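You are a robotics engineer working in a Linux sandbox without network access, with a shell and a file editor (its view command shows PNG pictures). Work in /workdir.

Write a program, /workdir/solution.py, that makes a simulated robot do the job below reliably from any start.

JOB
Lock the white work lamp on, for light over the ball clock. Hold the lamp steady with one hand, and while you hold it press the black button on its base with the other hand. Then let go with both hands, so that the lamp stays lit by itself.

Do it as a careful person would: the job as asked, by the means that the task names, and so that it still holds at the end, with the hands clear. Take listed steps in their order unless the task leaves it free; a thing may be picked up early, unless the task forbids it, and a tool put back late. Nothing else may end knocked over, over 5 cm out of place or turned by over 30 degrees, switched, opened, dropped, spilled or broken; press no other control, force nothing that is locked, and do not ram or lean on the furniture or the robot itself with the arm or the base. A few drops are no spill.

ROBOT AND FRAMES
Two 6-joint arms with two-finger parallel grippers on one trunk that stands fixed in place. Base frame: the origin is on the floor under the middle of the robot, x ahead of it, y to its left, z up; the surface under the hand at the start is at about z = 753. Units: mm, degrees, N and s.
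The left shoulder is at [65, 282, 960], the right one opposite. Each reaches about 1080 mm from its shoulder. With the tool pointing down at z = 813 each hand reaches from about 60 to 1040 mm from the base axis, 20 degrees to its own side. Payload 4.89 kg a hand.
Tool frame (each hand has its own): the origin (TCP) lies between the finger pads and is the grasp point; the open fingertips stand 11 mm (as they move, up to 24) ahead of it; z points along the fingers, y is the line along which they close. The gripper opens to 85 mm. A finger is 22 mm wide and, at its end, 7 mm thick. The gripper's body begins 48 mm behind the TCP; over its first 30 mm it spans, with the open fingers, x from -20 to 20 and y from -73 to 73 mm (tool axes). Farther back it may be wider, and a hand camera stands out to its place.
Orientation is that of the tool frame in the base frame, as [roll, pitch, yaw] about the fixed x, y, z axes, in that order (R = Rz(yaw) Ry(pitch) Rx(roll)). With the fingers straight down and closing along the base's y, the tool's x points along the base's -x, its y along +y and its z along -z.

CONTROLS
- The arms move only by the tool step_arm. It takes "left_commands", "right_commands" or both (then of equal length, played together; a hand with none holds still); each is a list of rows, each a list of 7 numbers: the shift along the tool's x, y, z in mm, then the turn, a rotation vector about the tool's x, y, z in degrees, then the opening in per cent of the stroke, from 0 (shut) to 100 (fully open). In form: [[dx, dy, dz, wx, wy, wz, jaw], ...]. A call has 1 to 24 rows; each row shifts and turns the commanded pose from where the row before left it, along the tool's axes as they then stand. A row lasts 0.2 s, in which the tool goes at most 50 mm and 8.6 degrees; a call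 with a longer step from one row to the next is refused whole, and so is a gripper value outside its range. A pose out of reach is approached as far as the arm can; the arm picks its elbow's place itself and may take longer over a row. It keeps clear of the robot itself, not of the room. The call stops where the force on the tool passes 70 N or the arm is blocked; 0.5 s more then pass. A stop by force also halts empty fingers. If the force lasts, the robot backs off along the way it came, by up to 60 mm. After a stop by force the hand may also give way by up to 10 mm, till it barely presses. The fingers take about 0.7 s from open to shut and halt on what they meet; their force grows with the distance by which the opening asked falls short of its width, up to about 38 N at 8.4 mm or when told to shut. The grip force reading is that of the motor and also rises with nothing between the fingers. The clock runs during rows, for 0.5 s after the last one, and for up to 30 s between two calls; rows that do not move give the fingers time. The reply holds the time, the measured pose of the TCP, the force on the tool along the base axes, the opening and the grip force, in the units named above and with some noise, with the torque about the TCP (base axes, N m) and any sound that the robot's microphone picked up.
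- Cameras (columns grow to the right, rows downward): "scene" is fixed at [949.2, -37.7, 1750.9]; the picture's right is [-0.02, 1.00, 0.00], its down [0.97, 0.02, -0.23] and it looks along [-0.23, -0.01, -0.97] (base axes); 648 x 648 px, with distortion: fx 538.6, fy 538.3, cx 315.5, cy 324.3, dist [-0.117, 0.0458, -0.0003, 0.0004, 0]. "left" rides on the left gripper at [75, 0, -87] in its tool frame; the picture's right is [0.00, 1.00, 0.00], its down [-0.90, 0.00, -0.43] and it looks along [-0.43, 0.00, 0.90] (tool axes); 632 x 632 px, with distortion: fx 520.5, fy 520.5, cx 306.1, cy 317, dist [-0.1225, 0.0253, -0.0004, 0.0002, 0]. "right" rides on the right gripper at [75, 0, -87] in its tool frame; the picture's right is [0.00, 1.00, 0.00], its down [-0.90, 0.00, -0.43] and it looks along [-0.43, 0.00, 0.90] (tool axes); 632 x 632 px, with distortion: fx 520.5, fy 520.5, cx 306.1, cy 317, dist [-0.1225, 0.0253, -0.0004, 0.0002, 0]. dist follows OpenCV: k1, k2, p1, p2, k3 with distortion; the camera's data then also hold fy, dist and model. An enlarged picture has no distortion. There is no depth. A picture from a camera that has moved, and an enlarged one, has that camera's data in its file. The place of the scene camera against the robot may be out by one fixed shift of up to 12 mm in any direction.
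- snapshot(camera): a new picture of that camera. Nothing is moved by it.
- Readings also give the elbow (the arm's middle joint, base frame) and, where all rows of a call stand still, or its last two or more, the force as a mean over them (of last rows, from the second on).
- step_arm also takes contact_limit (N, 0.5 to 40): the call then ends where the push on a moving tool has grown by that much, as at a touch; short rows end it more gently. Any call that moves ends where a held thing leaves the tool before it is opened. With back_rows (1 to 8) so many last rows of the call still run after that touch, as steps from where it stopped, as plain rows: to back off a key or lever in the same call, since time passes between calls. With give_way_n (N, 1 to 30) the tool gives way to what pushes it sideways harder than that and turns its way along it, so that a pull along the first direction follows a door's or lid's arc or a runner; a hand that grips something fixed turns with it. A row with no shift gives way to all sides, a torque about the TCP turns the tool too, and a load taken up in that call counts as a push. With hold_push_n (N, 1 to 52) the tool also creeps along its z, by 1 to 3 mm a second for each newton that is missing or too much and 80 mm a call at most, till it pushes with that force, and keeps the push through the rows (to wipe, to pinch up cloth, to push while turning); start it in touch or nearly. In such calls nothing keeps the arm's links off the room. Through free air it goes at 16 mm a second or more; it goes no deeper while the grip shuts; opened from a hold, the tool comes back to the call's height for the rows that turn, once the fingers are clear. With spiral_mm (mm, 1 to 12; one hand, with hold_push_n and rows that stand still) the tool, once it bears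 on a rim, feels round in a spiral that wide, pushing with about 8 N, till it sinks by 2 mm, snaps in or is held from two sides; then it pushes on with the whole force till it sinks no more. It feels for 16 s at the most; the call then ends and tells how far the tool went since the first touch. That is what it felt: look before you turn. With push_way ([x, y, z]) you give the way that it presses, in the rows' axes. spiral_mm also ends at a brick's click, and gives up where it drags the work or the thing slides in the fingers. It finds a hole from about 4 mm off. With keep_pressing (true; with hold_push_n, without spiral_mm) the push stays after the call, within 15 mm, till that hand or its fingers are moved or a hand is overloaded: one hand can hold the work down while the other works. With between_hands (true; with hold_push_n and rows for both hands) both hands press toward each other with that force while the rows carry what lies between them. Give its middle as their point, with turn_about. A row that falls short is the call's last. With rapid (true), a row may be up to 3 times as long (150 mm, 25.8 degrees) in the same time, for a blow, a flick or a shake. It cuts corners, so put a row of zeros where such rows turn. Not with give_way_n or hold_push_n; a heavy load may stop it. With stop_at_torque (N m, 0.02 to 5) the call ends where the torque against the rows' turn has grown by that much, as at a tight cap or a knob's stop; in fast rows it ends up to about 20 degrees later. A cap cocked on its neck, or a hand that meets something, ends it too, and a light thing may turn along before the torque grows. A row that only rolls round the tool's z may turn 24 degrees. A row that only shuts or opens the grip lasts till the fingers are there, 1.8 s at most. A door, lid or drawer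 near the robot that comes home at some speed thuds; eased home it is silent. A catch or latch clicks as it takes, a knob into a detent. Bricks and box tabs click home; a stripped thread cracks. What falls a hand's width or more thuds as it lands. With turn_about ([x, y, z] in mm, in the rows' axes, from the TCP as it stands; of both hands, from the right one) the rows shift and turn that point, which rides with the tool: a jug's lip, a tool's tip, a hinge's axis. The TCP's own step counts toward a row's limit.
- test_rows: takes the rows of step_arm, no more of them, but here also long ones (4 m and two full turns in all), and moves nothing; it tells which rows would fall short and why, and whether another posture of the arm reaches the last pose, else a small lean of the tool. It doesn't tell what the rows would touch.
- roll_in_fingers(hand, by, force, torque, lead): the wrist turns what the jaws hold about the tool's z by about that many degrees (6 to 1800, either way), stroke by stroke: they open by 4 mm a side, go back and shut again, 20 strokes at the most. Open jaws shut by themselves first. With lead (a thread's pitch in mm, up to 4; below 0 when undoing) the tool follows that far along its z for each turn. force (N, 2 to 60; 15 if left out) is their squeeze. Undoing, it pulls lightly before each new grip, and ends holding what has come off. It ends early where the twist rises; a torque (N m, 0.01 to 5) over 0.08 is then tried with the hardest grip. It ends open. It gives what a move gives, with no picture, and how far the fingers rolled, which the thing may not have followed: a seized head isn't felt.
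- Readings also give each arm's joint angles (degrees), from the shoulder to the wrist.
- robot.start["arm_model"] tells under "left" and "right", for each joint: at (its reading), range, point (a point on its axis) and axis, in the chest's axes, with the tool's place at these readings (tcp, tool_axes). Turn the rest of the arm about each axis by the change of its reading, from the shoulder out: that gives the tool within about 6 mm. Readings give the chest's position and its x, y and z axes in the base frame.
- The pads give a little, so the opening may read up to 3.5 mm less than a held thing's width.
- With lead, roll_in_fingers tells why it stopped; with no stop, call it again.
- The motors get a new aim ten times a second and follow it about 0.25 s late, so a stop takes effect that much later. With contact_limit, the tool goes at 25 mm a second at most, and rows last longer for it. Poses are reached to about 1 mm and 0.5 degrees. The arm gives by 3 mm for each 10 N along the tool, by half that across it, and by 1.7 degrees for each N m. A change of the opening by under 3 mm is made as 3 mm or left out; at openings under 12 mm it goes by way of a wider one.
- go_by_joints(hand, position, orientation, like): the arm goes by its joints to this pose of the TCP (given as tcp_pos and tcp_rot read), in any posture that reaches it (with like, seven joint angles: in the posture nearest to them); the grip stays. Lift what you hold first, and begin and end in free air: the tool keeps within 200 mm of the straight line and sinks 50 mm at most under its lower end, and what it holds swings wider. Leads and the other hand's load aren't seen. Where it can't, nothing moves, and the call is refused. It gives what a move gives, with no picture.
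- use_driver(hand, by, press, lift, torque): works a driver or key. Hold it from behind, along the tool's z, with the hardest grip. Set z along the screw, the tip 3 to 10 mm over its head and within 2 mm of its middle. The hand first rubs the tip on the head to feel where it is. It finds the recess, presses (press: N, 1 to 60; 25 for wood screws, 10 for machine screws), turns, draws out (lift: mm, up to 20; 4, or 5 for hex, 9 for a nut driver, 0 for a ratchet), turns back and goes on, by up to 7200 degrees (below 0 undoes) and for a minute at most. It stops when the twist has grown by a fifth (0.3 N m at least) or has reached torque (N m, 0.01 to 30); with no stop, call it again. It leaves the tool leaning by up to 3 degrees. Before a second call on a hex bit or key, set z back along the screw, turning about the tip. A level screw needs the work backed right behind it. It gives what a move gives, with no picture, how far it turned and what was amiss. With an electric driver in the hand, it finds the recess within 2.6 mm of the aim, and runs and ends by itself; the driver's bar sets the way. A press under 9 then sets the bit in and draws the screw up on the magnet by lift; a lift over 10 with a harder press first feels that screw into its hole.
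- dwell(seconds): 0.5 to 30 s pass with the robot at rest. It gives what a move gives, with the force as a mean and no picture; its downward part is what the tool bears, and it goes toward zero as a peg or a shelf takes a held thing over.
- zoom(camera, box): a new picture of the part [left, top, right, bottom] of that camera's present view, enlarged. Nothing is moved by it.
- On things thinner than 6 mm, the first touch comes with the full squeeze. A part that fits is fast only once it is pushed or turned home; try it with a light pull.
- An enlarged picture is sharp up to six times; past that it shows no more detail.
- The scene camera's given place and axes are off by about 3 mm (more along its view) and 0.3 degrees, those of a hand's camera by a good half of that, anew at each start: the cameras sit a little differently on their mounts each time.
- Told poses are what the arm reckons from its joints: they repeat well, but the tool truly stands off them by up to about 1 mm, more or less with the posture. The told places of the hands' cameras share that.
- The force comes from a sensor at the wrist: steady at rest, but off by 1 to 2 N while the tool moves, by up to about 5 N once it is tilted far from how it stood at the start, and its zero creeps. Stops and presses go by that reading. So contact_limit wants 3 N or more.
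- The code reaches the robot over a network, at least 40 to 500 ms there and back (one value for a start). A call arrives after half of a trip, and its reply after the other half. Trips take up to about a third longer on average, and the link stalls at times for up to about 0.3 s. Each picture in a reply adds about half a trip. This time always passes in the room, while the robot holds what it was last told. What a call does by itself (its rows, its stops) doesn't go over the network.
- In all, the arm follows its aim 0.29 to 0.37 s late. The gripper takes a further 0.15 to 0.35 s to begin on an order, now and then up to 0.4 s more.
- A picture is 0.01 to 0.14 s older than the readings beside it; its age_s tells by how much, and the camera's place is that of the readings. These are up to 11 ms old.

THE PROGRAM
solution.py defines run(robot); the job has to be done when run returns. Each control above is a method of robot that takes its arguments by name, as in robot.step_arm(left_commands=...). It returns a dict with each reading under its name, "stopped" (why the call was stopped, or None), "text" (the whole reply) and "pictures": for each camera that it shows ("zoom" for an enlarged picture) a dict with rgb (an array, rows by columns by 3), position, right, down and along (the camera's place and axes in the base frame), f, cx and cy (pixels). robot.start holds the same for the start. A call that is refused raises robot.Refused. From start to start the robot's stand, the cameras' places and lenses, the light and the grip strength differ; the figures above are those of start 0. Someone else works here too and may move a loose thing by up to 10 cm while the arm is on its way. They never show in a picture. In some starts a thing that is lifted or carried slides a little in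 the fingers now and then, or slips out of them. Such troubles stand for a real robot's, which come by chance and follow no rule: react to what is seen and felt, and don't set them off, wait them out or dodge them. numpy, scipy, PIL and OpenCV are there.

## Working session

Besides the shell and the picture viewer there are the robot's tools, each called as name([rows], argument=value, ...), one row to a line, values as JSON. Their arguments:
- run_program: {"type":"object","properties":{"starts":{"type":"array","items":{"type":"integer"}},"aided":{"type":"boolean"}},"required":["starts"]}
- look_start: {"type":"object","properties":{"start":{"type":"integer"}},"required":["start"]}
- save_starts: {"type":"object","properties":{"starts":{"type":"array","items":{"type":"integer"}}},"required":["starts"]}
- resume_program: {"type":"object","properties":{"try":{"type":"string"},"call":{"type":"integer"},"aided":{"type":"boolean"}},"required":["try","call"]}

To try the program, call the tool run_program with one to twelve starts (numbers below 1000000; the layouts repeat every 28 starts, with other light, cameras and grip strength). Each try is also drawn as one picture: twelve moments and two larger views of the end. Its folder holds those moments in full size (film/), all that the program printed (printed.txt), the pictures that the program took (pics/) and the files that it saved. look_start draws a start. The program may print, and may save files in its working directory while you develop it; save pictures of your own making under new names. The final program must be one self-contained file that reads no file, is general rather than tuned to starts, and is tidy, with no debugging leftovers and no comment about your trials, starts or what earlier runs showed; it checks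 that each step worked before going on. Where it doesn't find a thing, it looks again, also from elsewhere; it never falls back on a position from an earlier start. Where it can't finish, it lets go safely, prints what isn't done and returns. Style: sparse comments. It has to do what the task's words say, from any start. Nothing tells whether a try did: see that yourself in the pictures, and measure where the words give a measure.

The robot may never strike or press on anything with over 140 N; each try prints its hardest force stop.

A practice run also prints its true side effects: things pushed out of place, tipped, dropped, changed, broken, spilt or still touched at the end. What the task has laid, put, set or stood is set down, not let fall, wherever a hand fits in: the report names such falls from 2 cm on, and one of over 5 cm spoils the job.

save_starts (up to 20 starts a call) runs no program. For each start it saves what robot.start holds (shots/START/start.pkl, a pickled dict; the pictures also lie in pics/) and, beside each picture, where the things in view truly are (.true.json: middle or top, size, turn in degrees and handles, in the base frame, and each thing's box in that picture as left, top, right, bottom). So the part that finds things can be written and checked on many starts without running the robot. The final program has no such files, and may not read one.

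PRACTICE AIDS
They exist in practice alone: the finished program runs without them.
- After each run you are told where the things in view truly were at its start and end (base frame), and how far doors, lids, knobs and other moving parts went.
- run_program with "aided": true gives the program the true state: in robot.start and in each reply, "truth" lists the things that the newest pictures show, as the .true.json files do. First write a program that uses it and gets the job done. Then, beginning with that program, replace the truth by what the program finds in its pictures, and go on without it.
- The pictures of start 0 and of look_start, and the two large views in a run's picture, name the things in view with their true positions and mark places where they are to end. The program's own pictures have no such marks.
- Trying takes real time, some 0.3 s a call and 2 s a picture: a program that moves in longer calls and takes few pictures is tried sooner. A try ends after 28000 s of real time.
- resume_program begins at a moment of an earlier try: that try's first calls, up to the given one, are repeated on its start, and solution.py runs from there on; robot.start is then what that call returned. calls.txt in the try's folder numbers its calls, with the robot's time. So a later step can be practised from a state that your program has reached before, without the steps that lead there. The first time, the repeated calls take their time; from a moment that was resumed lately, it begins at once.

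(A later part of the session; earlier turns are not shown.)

View /workdir/v/sheet0.png

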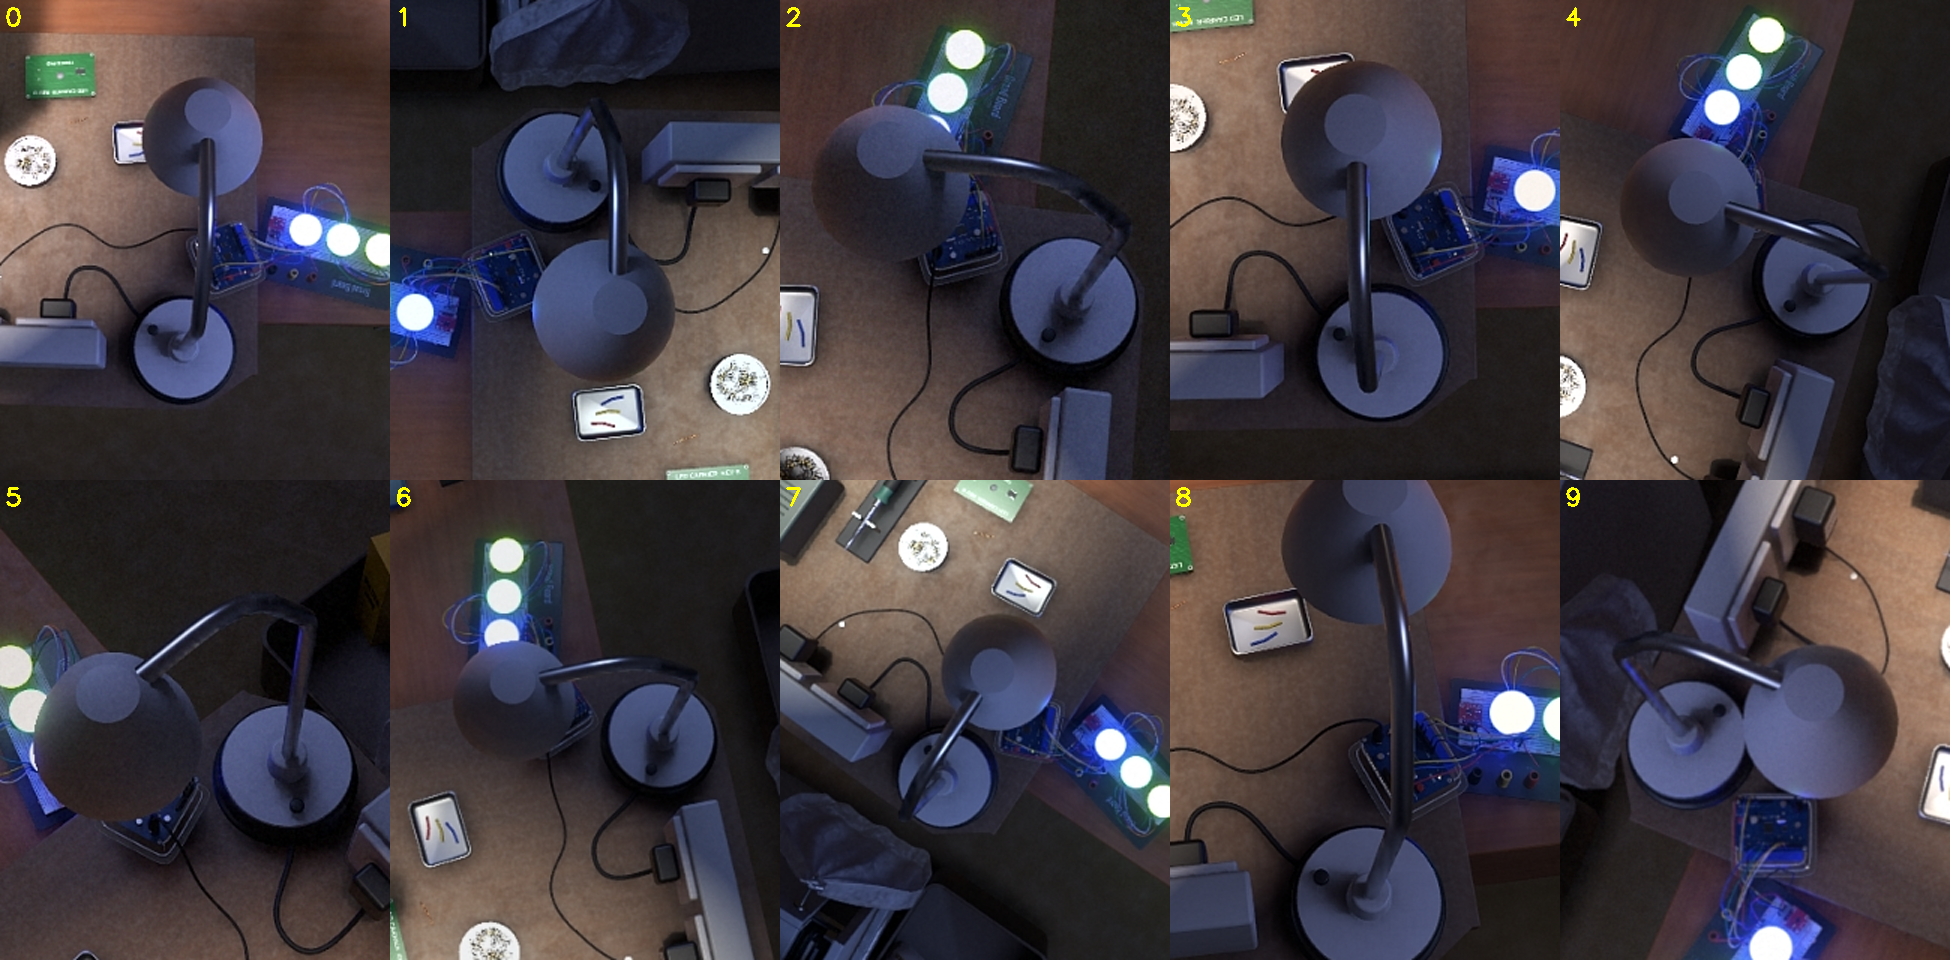

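View /workdir/v/sheet1.png

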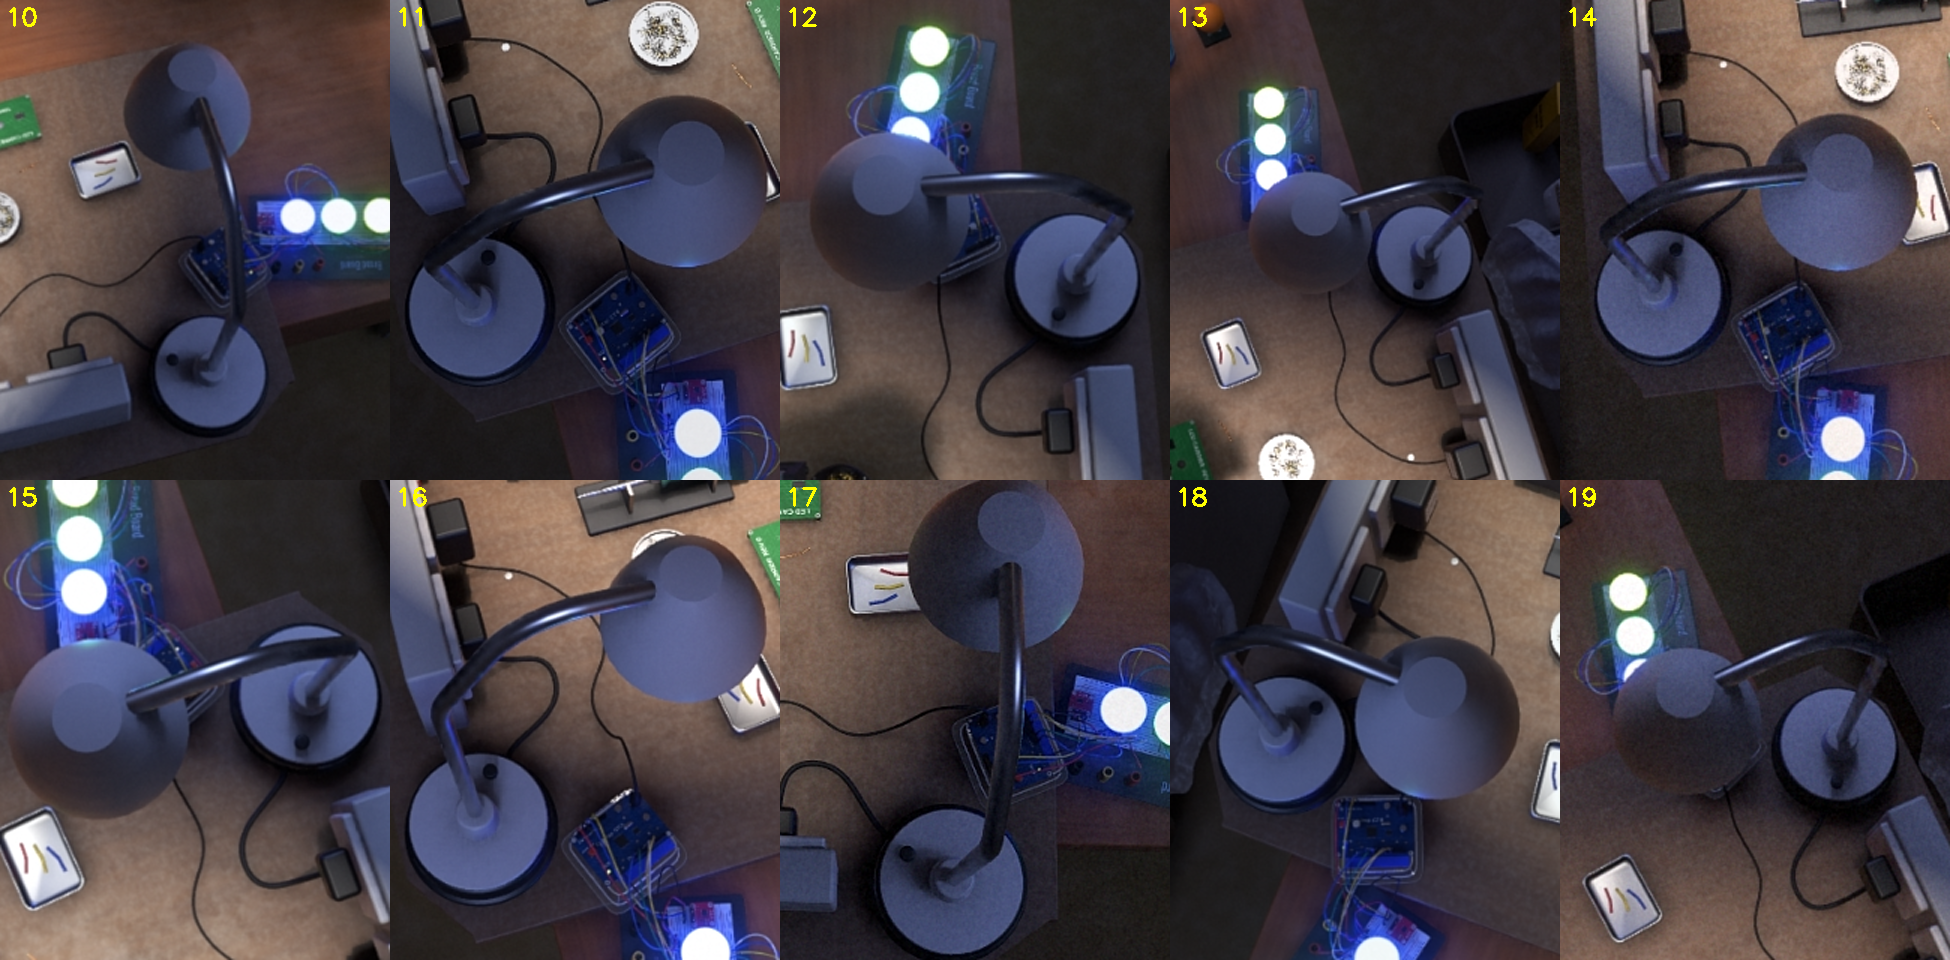

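View /workdir/v/sheet2.png

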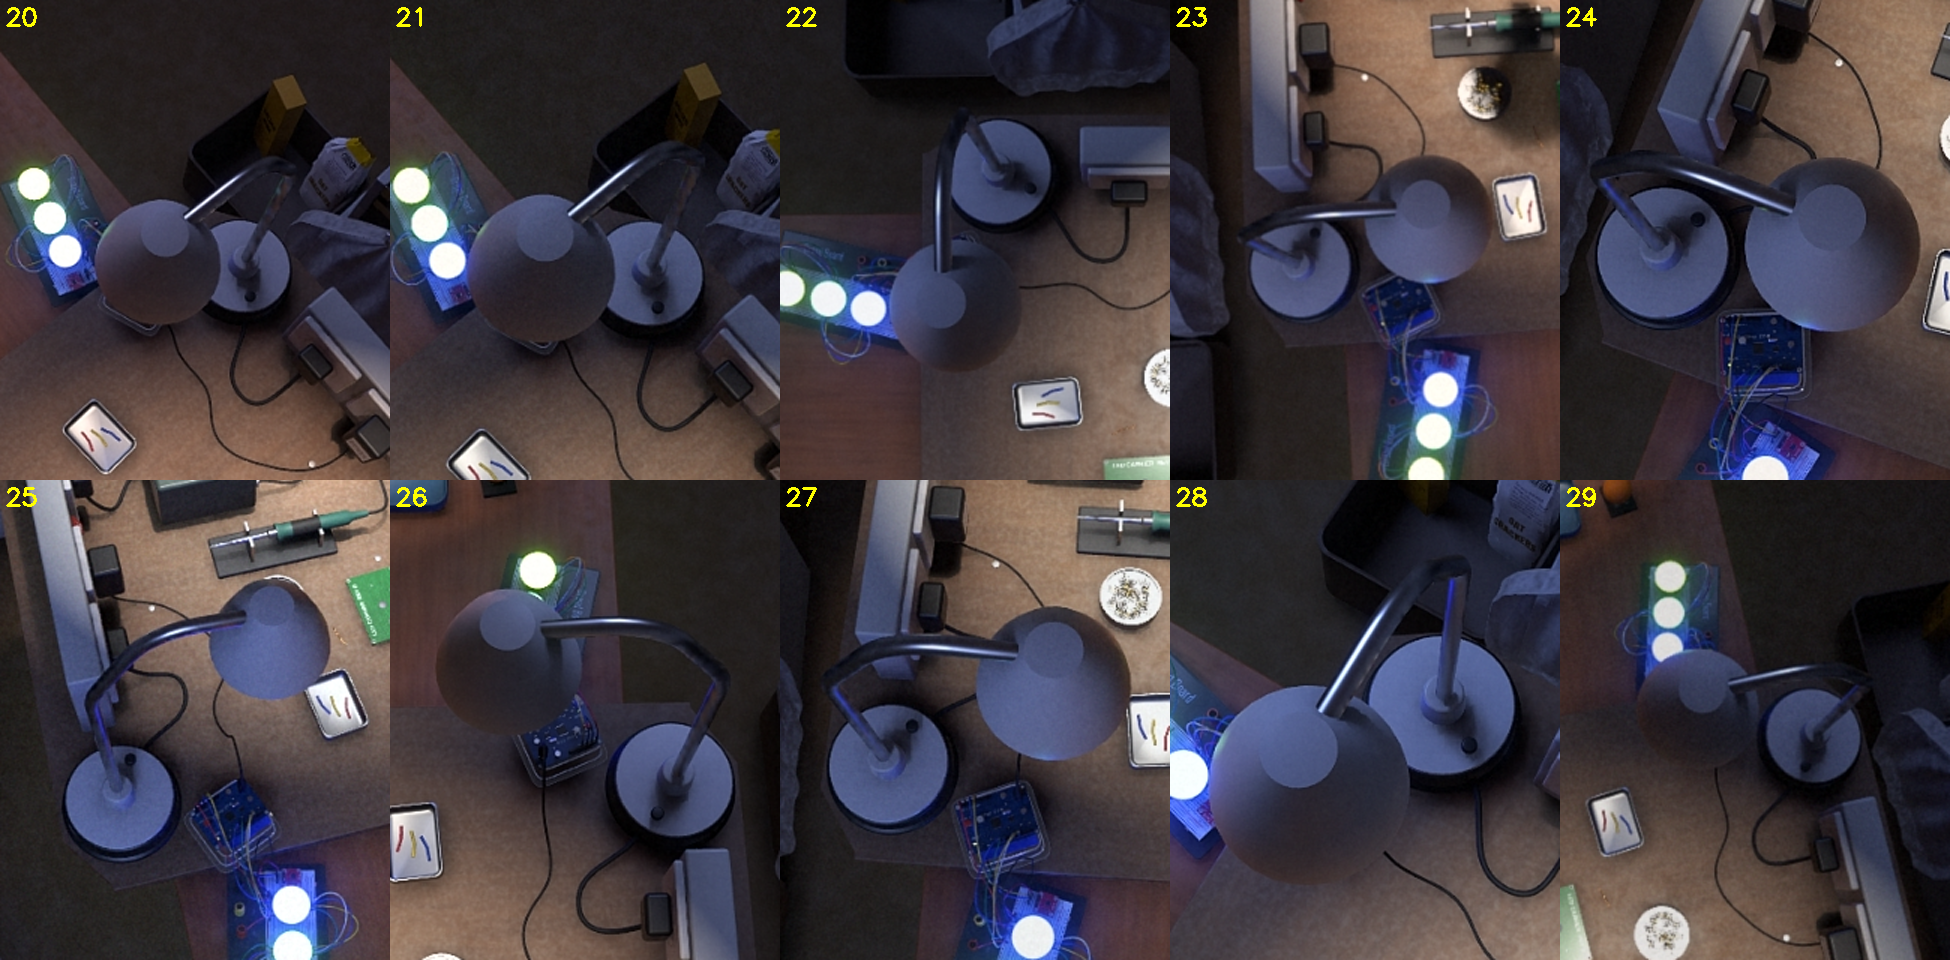

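```bash
cd /workdir; python - <<'E'
import json,pickle,numpy as np
for s in [0,2,4,12,25]:
    seen={}
    for c in ['scene','left','right']:
        for t in json.load(open(f'shots/{s}/pics/000_{c}.true.json'))['things']:
            if 'jumper' in t['name']: continue
            seen[t['name']+str(t['centre'])]=t
    print(s)
    for k,t in seen.items(): print('  ',t['name'],t['centre'],t.get('size'),t.get('yaw'),t.get('foot_top_z'))
st=pickle.load(open(f'shots/0/start.pkl','rb'))
print(st['arm_model'])
E
```

```text
0
   work lamp [820.0, 9.0, 955.0] [132.0, 278.0, 403.0] -90.0 [753.0, 1156.0]
   work lamp button [873.0, -27.0, 790.0] None None None
   soldering iron [640.0, -265.0, 787.0] [175.0, 23.0, 23.0] 0.0 [776.0, 799.0]
   soldering station switch [650.0, -411.0, 818.0] None None None
   ping pong ball [720.0, 400.0, 751.0] [40.0, 40.0, 40.0] -80.0 [732.0, 771.0]
   ping pong ball [765.0, 258.0, 755.0] [40.0, 40.0, 40.0] -104.0 [735.0, 775.0]
   soldering station [715.0, -375.0, 797.0] [104.0, 120.0, 88.0] -90.0 [753.0, 841.0]
   ping pong ball [753.0, 208.0, 755.0] [40.0, 40.0, 40.0] -104.0 [735.0, 775.0]
   blue dish [615.0, 400.0, 731.0] [95.0, 95.0, 22.0] -90.0 [720.0, 742.0]
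2
   work lamp [870.0, 9.0, 955.0] [132.0, 278.0, 403.0] -90.0 [753.0, 1156.0]
   work lamp button [923.0, -27.0, 790.0] None None None
   soldering iron [690.0, -265.0, 787.0] [175.0, 23.0, 23.0] 0.0 [776.0, 799.0]
   soldering station switch [700.0, -411.0, 818.0] None None None
   soldering station [765.0, -375.0, 797.0] [104.0, 120.0, 88.0] -90.0 [753.0, 841.0]
   iron rest [700.0, -265.0, 775.0] [56.0, 150.0, 45.0] -90.0 [753.0, 798.0]
   temperature dial [698.0, -395.0, 779.0] None None None
   brass wool pot [715.0, -185.0, 763.0] [64.0, 64.0, 20.0] -90.0 [753.0, 773.0]
   clock mains adapter [913.0, -232.0, 841.0] [38.0, 56.0, 53.0] -90.0 [813.0, 869.0]
   charger's sprung contact [715.0, -452.0, 784.0] None None None
   soldering iron cord [589.0, -386.0, 760.0] None None None
   green carrier board [595.0, -155.0, 757.0] [90.0, 60.0, 8.0] -86.0 [753.0, 761.0]
   clock socket switch [925.0, -298.0, 842.0] None None None
   soldering station plug [918.0, -364.0, 841.0] [38.0, 40.0, 43.0] -90.0 [821.0, 861.0]
   bare copper lead [655.0, -130.0, 754.0] [28.0, 2.0, 1.0] -70.0 [753.0, 754.0]
   work lamp plug [918.0, -133.0, 841.0] [38.0, 40.0, 43.0] -90.0 [821.0, 861.0]
4
   work lamp [920.0, 9.0, 955.0] [132.0, 278.0, 403.0] -90.0 [753.0, 1156.0]
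   work lamp button [973.0, -27.0, 790.0] None None None
   soldering iron [740.0, -265.0, 787.0] [175.0, 23.0, 23.0] 0.0 [776.0, 799.0]
   green carrier board [645.0, -155.0, 757.0] [90.0, 60.0, 8.0] -86.0 [753.0, 761.0]
   bare copper lead [705.0, -130.0, 754.0] [28.0, 2.0, 1.0] -70.0 [753.0, 754.0]
   brass wool pot [765.0, -185.0, 763.0] [64.0, 64.0, 20.0] -90.0 [753.0, 773.0]
   iron rest [750.0, -265.0, 775.0] [56.0, 150.0, 45.0] -90.0 [753.0, 798.0]
   soldering station switch [750.0, -411.0, 818.0] None None None
   soldering iron cord [639.0, -386.0, 760.0] None None None
   sleeve offcut [722.0, -40.0, 757.0] [26.0, 5.0, 3.0] -98.0 [755.0, 758.0]
   offcut tin [735.0, -45.0, 761.0] [75.0, 55.0, 16.0] -84.0 [753.0, 769.0]
   sleeve offcut [735.0, -45.0, 757.0] [26.0, 5.0, 3.0] -84.0 [755.0, 758.0]
   sleeve offcut [748.0, -50.0, 757.0] [26.0, 5.0, 3.0] -70.0 [755.0, 758.0]
   temperature dial [748.0, -395.0, 779.0] None None None
   soldering station [815.0, -375.0, 797.0] [104.0, 120.0, 88.0] -90.0 [753.0, 841.0]
   clock cord [878.0, -114.0, 778.0] None None None
12
   work lamp [820.0, 9.0, 955.0] [132.0, 278.0, 403.0] -90.0 [753.0, 1156.0]
   work lamp button [873.0, -27.0, 790.0] None None None
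   soldering iron [640.0, -265.0, 787.0] [175.0, 23.0, 23.0] 0.0 [776.0, 799.0]
   brass wool pot [665.0, -185.0, 763.0] [64.0, 64.0, 20.0] -90.0 [753.0, 773.0]
   iron rest [650.0, -265.0, 775.0] [56.0, 150.0, 45.0] -90.0 [753.0, 798.0]
   clock mains adapter [863.0, -232.0, 841.0] [38.0, 56.0, 53.0] -90.0 [813.0, 869.0]
   soldering station [715.0, -375.0, 797.0] [104.0, 120.0, 88.0] -90.0 [753.0, 841.0]
   soldering station switch [650.0, -411.0, 818.0] None None None
   work lamp plug [868.0, -133.0, 841.0] [38.0, 40.0, 43.0] -90.0 [821.0, 861.0]
   bare copper lead [605.0, -130.0, 754.0] [28.0, 2.0, 1.0] -70.0 [753.0, 754.0]
   clock cord [778.0, -114.0, 778.0] None None None
   green carrier board [545.0, -155.0, 757.0] [90.0, 60.0, 8.0] -86.0 [753.0, 761.0]
   clock socket switch [875.0, -298.0, 842.0] None None None
   temperature dial [648.0, -395.0, 779.0] None None None
   soldering station plug [868.0, -364.0, 841.0] [38.0, 40.0, 43.0] -90.0 [821.0, 861.0]
   sleeve offcut [648.0, -50.0, 757.0] [26.0, 5.0, 3.0] -70.0 [755.0, 758.0]
25
   work lamp [870.0, 9.0, 955.0] [132.0, 278.0, 403.0] -90.0 [753.0, 1156.0]
   work lamp button [923.0, -27.0, 790.0] None None None
   green carrier board [595.0, -155.0, 757.0] [90.0, 60.0, 8.0] -86.0 [753.0, 761.0]
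   soldering iron [690.0, -265.0, 787.0] [175.0, 23.0, 23.0] 0.0 [776.0, 799.0]
   bare copper lead [655.0, -130.0, 754.0] [28.0, 2.0, 1.0] -70.0 [753.0, 754.0]
   brass wool pot [715.0, -185.0, 763.0] [64.0, 64.0, 20.0] -90.0 [753.0, 773.0]
   iron rest [700.0, -265.0, 775.0] [56.0, 150.0, 45.0] -90.0 [753.0, 798.0]
   sleeve offcut [672.0, -40.0, 757.0] [26.0, 5.0, 3.0] -98.0 [755.0, 758.0]
   offcut tin [685.0, -45.0, 761.0] [75.0, 55.0, 16.0] -84.0 [753.0, 769.0]
{'left': {'at': [-1.95, 13.06, 0.0, 95.88, 108.98, 89.96, -1.96], 'range': [[-170.0, 170.0], [-95.0, 112.0], [0.0, 0.0], [2.0, 164.0], [-66.0, 273.0], [-170.0, 170.0], [-175.0, 175.0]], 'point': [[60.0, 420.0, 0.0], [64.7, 282.1, 0.0], [64.7, 282.1, 0.0], [156.2, 416.3, 414.0], [526.8, 428.9, 286.8], [531.1, 301.9, 286.8], [631.1, 305.3, 186.9]], 'axis': [[0.0, 0.0, -1.0], [-0.034, 0.9994, 0.0], [0.0, 0.0, 0.0], [-0.034, 0.9994, 0.0], [0.034, -0.9994, 0.0], [0.9994, 0.034, 0.0008], [-0.0008, 0.0006, 1.0]], 'slides': [False, False, False, False, False, False, False], 'tcp': [631.2, 305.2, 44.8], 'tool_axes': [[-1.0, 0.0002, -0.0008], [0.0002, 1.0, -0.0006], [0.0008, -0.0006, -1.0]]}, 'right': {'at': [-0.31, 5.43, 0.0, 98.52, 103.96, 90.01, -0.34], 'range': [[-170.0, 170.0], [-95.0, 112.0], [0.0, 0.0], [2.0, 164.0], [-66.0, 273.0], [-170.0, 170.0], [-175.0, 175.0]], 'point': [[60.0, -420.0, 0.0], [60.8, -282.0, 0.0], [60.8, -282.0, 0.0], [100.3, -413.2, 423.1], [480.7, -415.3, 328.6], [481.4, -288.3, 328.6], [581.4, -288.9, 228.6]], 'axis': [[0.0, 0.0, 1.0], [0.0055, 1.0, 0.0], [0.0, 0.0, 0.0], [0.0055, 1.0, 0.0], [-0.0055, -1.0, 0.0], [-1.0, 0.0055, -0.0002], [0.0002, -0.0002, -1.0]], 'slides': [False, False, False, False, False, False, False], 'tcp': [581.4, -288.9, 86.6], 'tool_axes': [[-1.0, -0.0004, -0.0002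], [-0.0004, 1.0, -0.0002], [0.0002, -0.0002, -1.0]]}}
```

```bash
cd /workdir; cat > util.py <<'E'
import json,pickle,numpy as np,cv2
def load(s): return pickle.load(open(f'shots/{s}/start.pkl','rb'))
def truth(s,cam='scene'): return {t['name']:t for t in json.load(open(f'shots/{s}/pics/000_{cam}.true.json'))['things']}
def proj(p,P):
    P=np.atleast_2d(np.asarray(P,float))-np.asarray(p['position'])
    z=P@np.asarray(p['along']); x=P@np.asarray(p['right'])/z; y=P@np.asarray(p['down'])/z
    d=p.get('dist')
    if d is not None:
        r2=x*x+y*y; k=1+d[0]*r2+d[1]*r2*r2+d[4]*r2**3
        x,y=x*k+2*d[2]*x*y+d[3]*(r2+2*x*x), y*k+d[2]*(r2+2*y*y)+2*d[3]*x*y
    return np.c_[p['cx']+p['f']*x,p['cy']+p.get('fy',p['f'])*y]
def ray(p,uv):
    uv=np.atleast_2d(np.asarray(uv,float))
    K=np.array([[p['f'],0,p['cx']],[0,p.get('fy',p['f']),p['cy']],[0,0,1]])
    d=p.get('dist'); d=np.zeros(5) if d is None else np.asarray(d,float)
    n=cv2.undistortPoints(uv[:,None],K,d)[:,0]
    r=n[:,:1]*np.asarray(p['right'])+n[:,1:]*np.asarray(p['down'])+np.asarray(p['along'])
    return r/np.linalg.norm(r,axis=1,keepdims=True)
def circ(c,r,n=60):
    a=np.linspace(0,2*np.pi,n); return np.asarray(c,float)+np.c_[r*np.cos(a),r*np.sin(a),0*a]
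def tri(obs):
    A=np.zeros((3,3));b=np.zeros(3)
    for o,d in obs:
        M=np.eye(3)-np.outer(d,d);A+=M;b+=M@o
    X=np.linalg.solve(A,b)
    return X,[np.linalg.norm(np.cross(X-o,d)) for o,d in obs]
def loadpic(path):
    p=json.load(open(path.replace('.png','.json'))); p['rgb']=cv2.imread(path)[:,:,::-1].copy()
    for k in ('position','right','down','along'): p[k]=np.array(p[k])
    return p
E
python - <<'E'
from util import *
# pixel picks on the contact sheets -> 3D, in start-0 coordinates
def obs(s,u,v):
    st=load(s);t=truth(s);b=t['work lamp']['box'];cx,cy=(b[0]+b[2])//2,(b[1]+b[3])//2
    u-= (s%5)*390; v-=((s%10)//5)*480
    p=st['pictures']['scene'];uv=(cx-130+(u+.5)/1.5-.5,cy-160+(v+.5)/1.5-.5)
    return p['position']-[t['work lamp']['centre'][0]-820,0,0],ray(p,uv)[0]
print('shade top',tri([obs(*a) for a in [(0,206,113),(1,620,307),(2,887,149),(3,1354,124),(5,107,693),(10,192,70),(11,691,153),(16,690,573),(18,1435,687),(25,271,605),(26,507,622),(28,1298,750)]]))
print('button',tri([obs(*a) for a in [(0,153,329),(1,594,185),(2,1048,335),(3,1339,334),(5,297,805),(10,172,358),(11,488,257),(16,490,771),(18,1316,707),(25,130,759),(26,657,813),(28,1469,745)]]))
print('base',tri([obs(*a) for a in [(0,183,348),(1,556,168),(2,1073,300),(3,1381,354),(5,286,765),(10,210,371),(11,477,307),(16,479,822),(18,1281,739),(25,120,797),(26,674,778),(28,1442,705)]]))
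print('knee',tri([obs(*a) for a in [(2,1122,236),(5,306,625),(10,236,318),(11,433,266),(16,441,716),(18,1222,648),(25,93,704),(26,720,686),(28,1460,572),(27,833,686)]]))
print('neck end',tri([obs(*a) for a in [(2,925,158),(5,141,675),(10,202,101),(11,652,169),(16,653,592),(18,1400,677),(25,243,619),(26,543,629),(28,1328,708),(27,1017,650)]]))
print('shade rim c',tri([obs(*a) for a in [(0,203,137),(1,604,309),(2,892,183),(3,1361,141),(5,118,737),(10,187,108),(11,683,181),(16,683,619),(18,1437,717),(25,270,639),(26,509,662),(28,1310,785)]]))
E
```

```text
shade top (array([ 731.90636882,    8.50137467, 1158.91636734]), [np.float64(3.0315320749281107), np.float64(2.605749664390727), np.float64(1.9778378214754024), np.float64(3.7117218105561114), np.float64(5.710770270159177), np.float64(5.527163711352022), np.float64(3.441860200261233), np.float64(5.421076949578324), np.float64(4.961552412217723), np.float64(3.8373948265496445), np.float64(3.1328990839444377), np.float64(2.4664606875810473)])
button (array([872.30512885, -27.51353004, 795.87407247]), [np.float64(3.0548940920555223), np.float64(4.977495804638929), np.float64(3.7024738926200915), np.float64(5.426427632808797), np.float64(7.175029373593747), np.float64(6.254937865473466), np.float64(3.7155717797490286), np.float64(7.192479976491553), np.float64(5.546463844363228), np.float64(4.983564042943907), np.float64(1.3935838482347072), np.float64(2.963185087598885)])
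base (array([892.78037183,   9.46311104, 784.82059719]), [np.float64(3.2635922566721347), np.float64(3.5725533146991104), np.float64(3.6151841735222168), np.float64(4.261810608920343), np.float64(7.415368011449132), np.float64(6.539833294259227), np.float64(3.6794688830125004), np.float64(7.415418439313792), np.float64(5.060234309859877), np.float64(3.572744954180308), np.float64(2.0925492115606326), np.float64(1.8364796077949832)])
knee (array([ 892.81258221,    7.95433851, 1044.12331554]), [np.float64(4.659242963505845), np.float64(8.124031705458755), np.float64(7.313281403096261), np.float64(3.9245902871954357), np.float64(6.0573515308978205), np.float64(6.949506930365897), np.float64(1.965259054223437), np.float64(0.7756439175393873), np.float64(3.4942984874009833), np.float64(5.309088533377295)])
neck end (array([ 755.1854847 ,    9.4271883 , 1151.25976261]), [np.float64(2.9422720800305013), np.float64(5.352891784243221), np.float64(4.665471655484857), np.float64(4.277810649687465), np.float64(6.615494036862869), np.float64(6.81099343820685), np.float64(5.120279432745296), np.float64(1.6676673442651524), np.float64(2.9989402188462475), np.float64(6.890421098133649)])
shade rim c (array([ 732.15398489,    8.69298331, 1093.98713735]), [np.float64(2.013237444157785), np.float64(2.914028187621872), np.float64(2.128794467918963), np.float64(3.847544239534014), np.float64(6.546940311282125), np.float64(5.702340404413738), np.float64(4.867700576488481), np.float64(5.322618063943221), np.float64(4.8668019081236045), np.float64(2.763287629890713), np.float64(2.4807471942997408), np.float64(1.1546238387984178)])
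```

```bash
cd /workdir; python - <<'E'
from util import *
T=[]
for s in [6,25,36,10]:
    im=load(s)['pictures']['scene']['rgb'][:,:,::-1]
    im=(255*(im/255.)**0.6).astype(np.uint8)
    T.append(cv2.resize(im,None,fx=1.4,fy=1.4,interpolation=cv2.INTER_CUBIC))
cv2.imwrite('v/a.png',np.vstack([np.hstack(T[:2]),np.hstack(T[2:])]))
E
```

```text
(no output)
```

View /workdir/v/a.png

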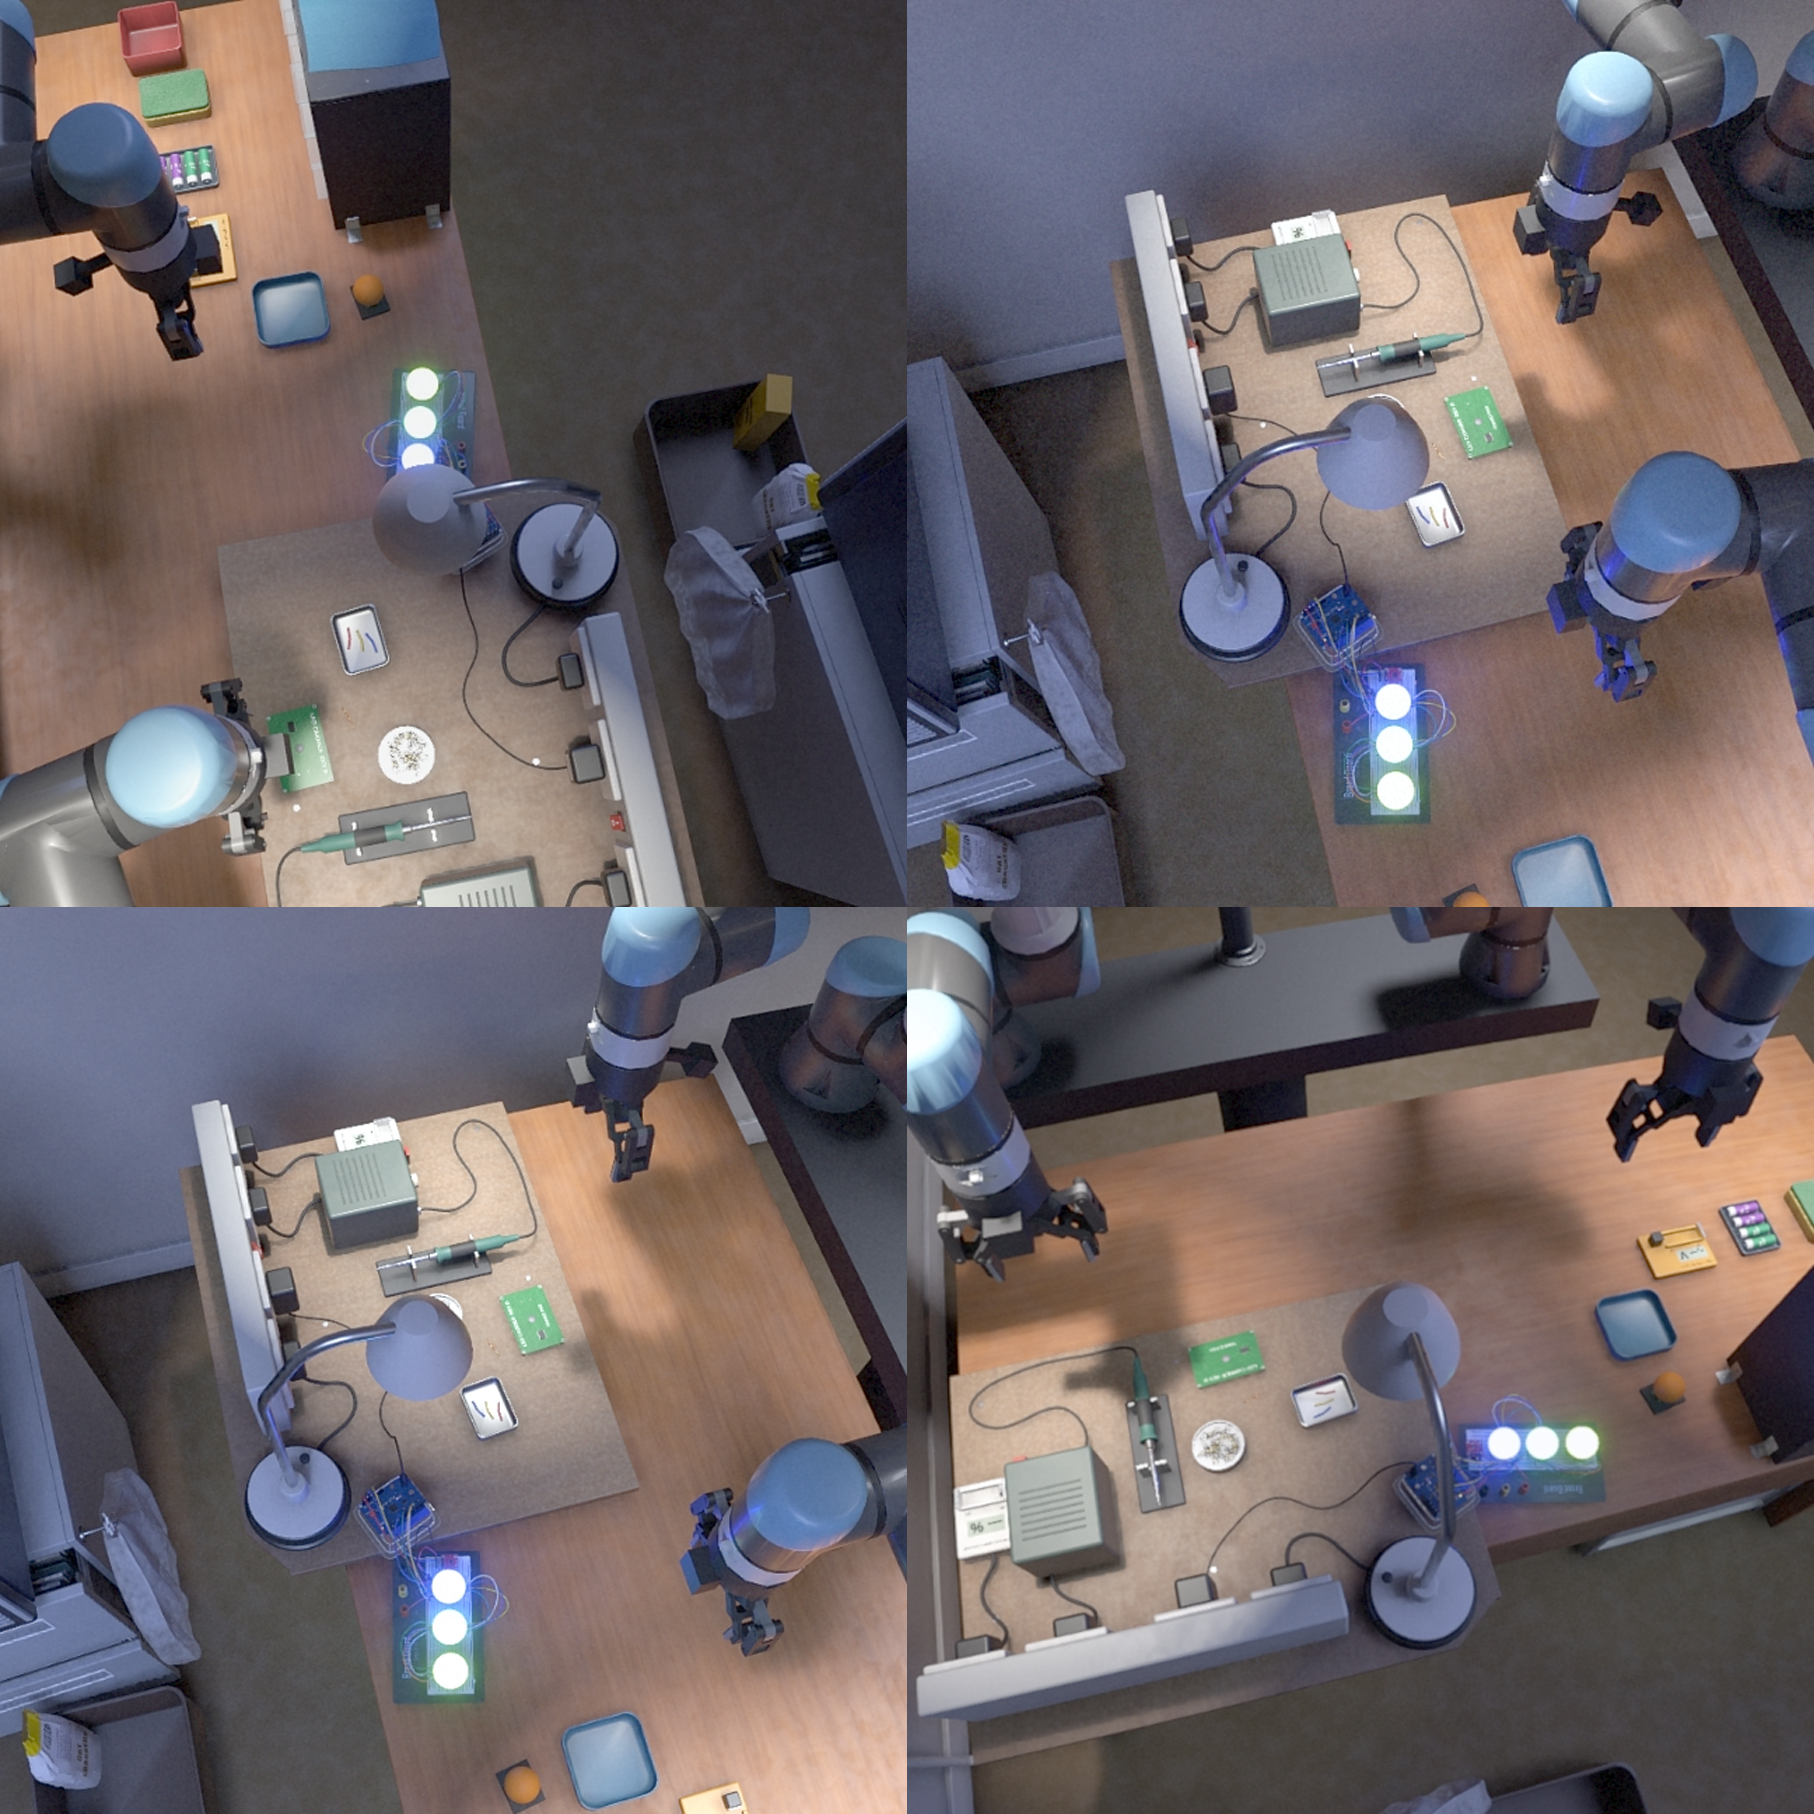

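```bash
cd /workdir; cat > kin.py <<'E'
import numpy as np
from scipy.spatial.transform import Rotation as Rot
from scipy.optimize import least_squares
def fk(st,hand,q):
    m=st['arm_model'][hand]; R=np.eye(3); t=np.zeros(3); pts=[]; axes=[]
    for i in range(7):
        p=np.array(m['point'][i]); a=np.array(m['axis'][i])
        pts.append(R@p+t); axes.append(R@a)
        if not a.any(): continue
        Ri=Rot.from_rotvec(a/np.linalg.norm(a)*np.radians(q[i]-m['at'][i])).as_matrix()
        t=R@(p-Ri@p)+t; R=R@Ri
    c=np.array(st['chest position'])
    return R@np.array(m['tcp'])+t+c, R@np.array(m['tool_axes']).T, np.array(pts)+c, np.array(axes)
def ik(st,hand,p,R,q0=None):
    q0=np.array(st['arm_model'][hand]['at'] if q0 is None else q0,float)
    def f(q):
        pp,RR,_,_=fk(st,hand,q); return np.r_[pp-p,300*Rot.from_matrix(RR@R.T).as_rotvec(),q[2]]
    r=least_squares(f,q0,method='lm')
    return r.x,np.linalg.norm(r.fun)
def aim(az,tilt,roll=0):
    # fingers point along azimuth az, tilted from straight down by tilt; camera underneath
    return (Rot.from_euler('z',az,degrees=True)*Rot.from_euler('y',180-tilt,degrees=True)*Rot.from_euler('z',roll,degrees=True)).as_matrix()
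E
python - <<'E'
from util import *; from kin import *
st=load(0)
print(aim(0,0).round(2),aim(-50,50).round(2))
for dx in (0,100):
  for hand,p,R in [('left',[893+dx,9,930],aim(-55,55)),('left',[893+dx,9,930],aim(-45,60)),('right',[873+dx,-27,815],aim(55,25)),('right',[873+dx,-27,815],aim(55,35)),('right',[873+dx,-27,815],aim(45,30))]:
    q,e=ik(st,hand,np.array(p),R); print(dx,hand,q.round(),round(e,1)); print(fk(st,hand,q)[2][3:].round().tolist())
E
cat > solution.py <<'E'
import numpy as np
from scipy.spatial.transform import Rotation as Rot
def aim(az,tilt,roll=0):
    return (Rot.from_euler('z',az,degrees=True)*Rot.from_euler('y',180-tilt,degrees=True)*Rot.from_euler('z',roll,degrees=True)).as_matrix()
def pose(r,h): return np.array(r[h+'_tcp_pos']),Rot.from_euler('xyz',r[h+'_tcp_rot'],degrees=True).as_matrix()
def move(robot,r,**goals):
    n=1
    for h,(p,R,j) in goals.items():
        p0,R0=pose(r,h)
        n=max(n,int(np.ceil(np.linalg.norm(p-p0)/25)),int(np.ceil(np.degrees(Rot.from_matrix(R0.T@R).magnitude())/6)))
    cmd={}
    for h,(p,R,j) in goals.items():
        p0,R0=pose(r,h); w=Rot.from_matrix(R0.T@R).as_rotvec()/n; rows=[]
        for i in range(n):
            Ri=R0@Rot.from_rotvec(w*i).as_matrix()
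            rows.append([*map(float,Ri.T@(np.array(p)-p0)/n),*map(float,np.degrees(w)),j])
        cmd[h+'_commands']=rows
    for i in range(0,n,24):
        r=robot.step_arm(**{k:v[i:i+24] for k,v in cmd.items()})
        print(r['text'],list(r['pictures']))
    return r
def run(robot):
    r=robot.start
    B=np.array([893.,9,785])
    L=aim(-50,55); Rr=aim(50,35)
    r=move(robot,r,left=(np.array([893,9,940])-220*L[:,2],L,100),right=(np.array([873,-27,793])-250*Rr[:,2],Rr,0))
    for c in ('left','right','scene'): robot.snapshot(camera=c)
    robot.zoom(camera='scene',box=[150,200,500,550])
    r=move(robot,r,left=(np.array([893,9,940])-100*L[:,2],L,100),right=(np.array([873,-27,793])-150*Rr[:,2],Rr,0))
    for c in ('left','right','scene'): robot.snapshot(camera=c)
    robot.zoom(camera='scene',box=[200,250,450,500])
    r=move(robot,r,left=(np.array([893,9,940])-220*L[:,2],L,100),right=(np.array([873,-27,793])-250*Rr[:,2],Rr,0))
    L=aim(-75,60)
    r=move(robot,r,left=(np.array([600,150,1000]),L,100),right=(np.array([600,-170,930]),aim(0,0),0))
    for c in ('left','right','scene'): robot.snapshot(camera=c)
    r=move(robot,r,left=(np.array([600,100,960]),aim(-90,65),100))
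    for c in ('left','scene'): robot.snapshot(camera=c)
    r=move(robot,r,right=(np.array([600,-170,930]),aim(-90,0),0))
    for c in ('left','scene'): robot.snapshot(camera=c)
E
```

```text
[[-1.  0.  0.]
 [ 0.  1.  0.]
 [-0.  0. -1.]] [[-0.41  0.77  0.49]
 [ 0.49  0.64 -0.59]
 [-0.77 -0.   -0.64]]
0 left [  9.  55.   0.  68. 167.  54. -31.] 0.0
[[401.0, 359.0, 1207.0], [729.0, 308.0, 999.0], [709.0, 182.0, 999.0], [826.0, 104.0, 1012.0]]
0 left [ 10.  55.   0.  71. 182.  61. -19.] 0.0
[[402.0, 350.0, 1203.0], [711.0, 293.0, 969.0], [688.0, 168.0, 969.0], [806.0, 96.0, 1001.0]]
0 right [ 13.  58.   0.  59. 137.  74. -39.] 0.0
[[411.0, -333.0, 1183.0], [750.0, -256.0, 1002.0], [722.0, -132.0, 1002.0], [839.0, -76.0, 944.0]]
0 right [ 11.  58.   0.  66. 151.  67. -38.] 0.0
[[411.0, -344.0, 1188.0], [730.0, -282.0, 968.0], [706.0, -158.0, 968.0], [826.0, -94.0, 931.0]]
0 right [ 13.  57.   0.  65. 148.  75. -28.] 0.0
[[406.0, -332.0, 1190.0], [729.0, -257.0, 981.0], [700.0, -133.0, 981.0], [823.0, -77.0, 938.0]]
100 left [  8.  69.   0.  37. 151.  53. -32.] 0.0
[[453.0, 359.0, 1110.0], [826.0, 307.0, 999.0], [808.0, 181.0, 999.0], [926.0, 104.0, 1012.0]]
100 left [  9.  68.   0.  44. 167.  60. -20.] 0.0
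[[449.0, 350.0, 1116.0], [808.0, 292.0, 970.0], [788.0, 166.0, 970.0], [906.0, 96.0, 1001.0]]
100 right [ 11.  78.   0.  20. 116.  73. -41.] 0.0
[[465.0, -331.0, 1051.0], [847.0, -254.0, 1002.0], [822.0, -129.0, 1002.0], [939.0, -76.0, 944.0]]
100 right [ 10.  73.   0.  35. 134.  66. -40.] 0.0
[[458.0, -344.0, 1088.0], [827.0, -281.0, 969.0], [805.0, -156.0, 969.0], [926.0, -94.0, 931.0]]
100 right [ 12.  72.   0.  33. 132.  74. -30.] 0.0
[[456.0, -331.0, 1088.0], [825.0, -255.0, 981.0], [799.0, -131.0, 981.0], [923.0, -77.0, 938.0]]
```

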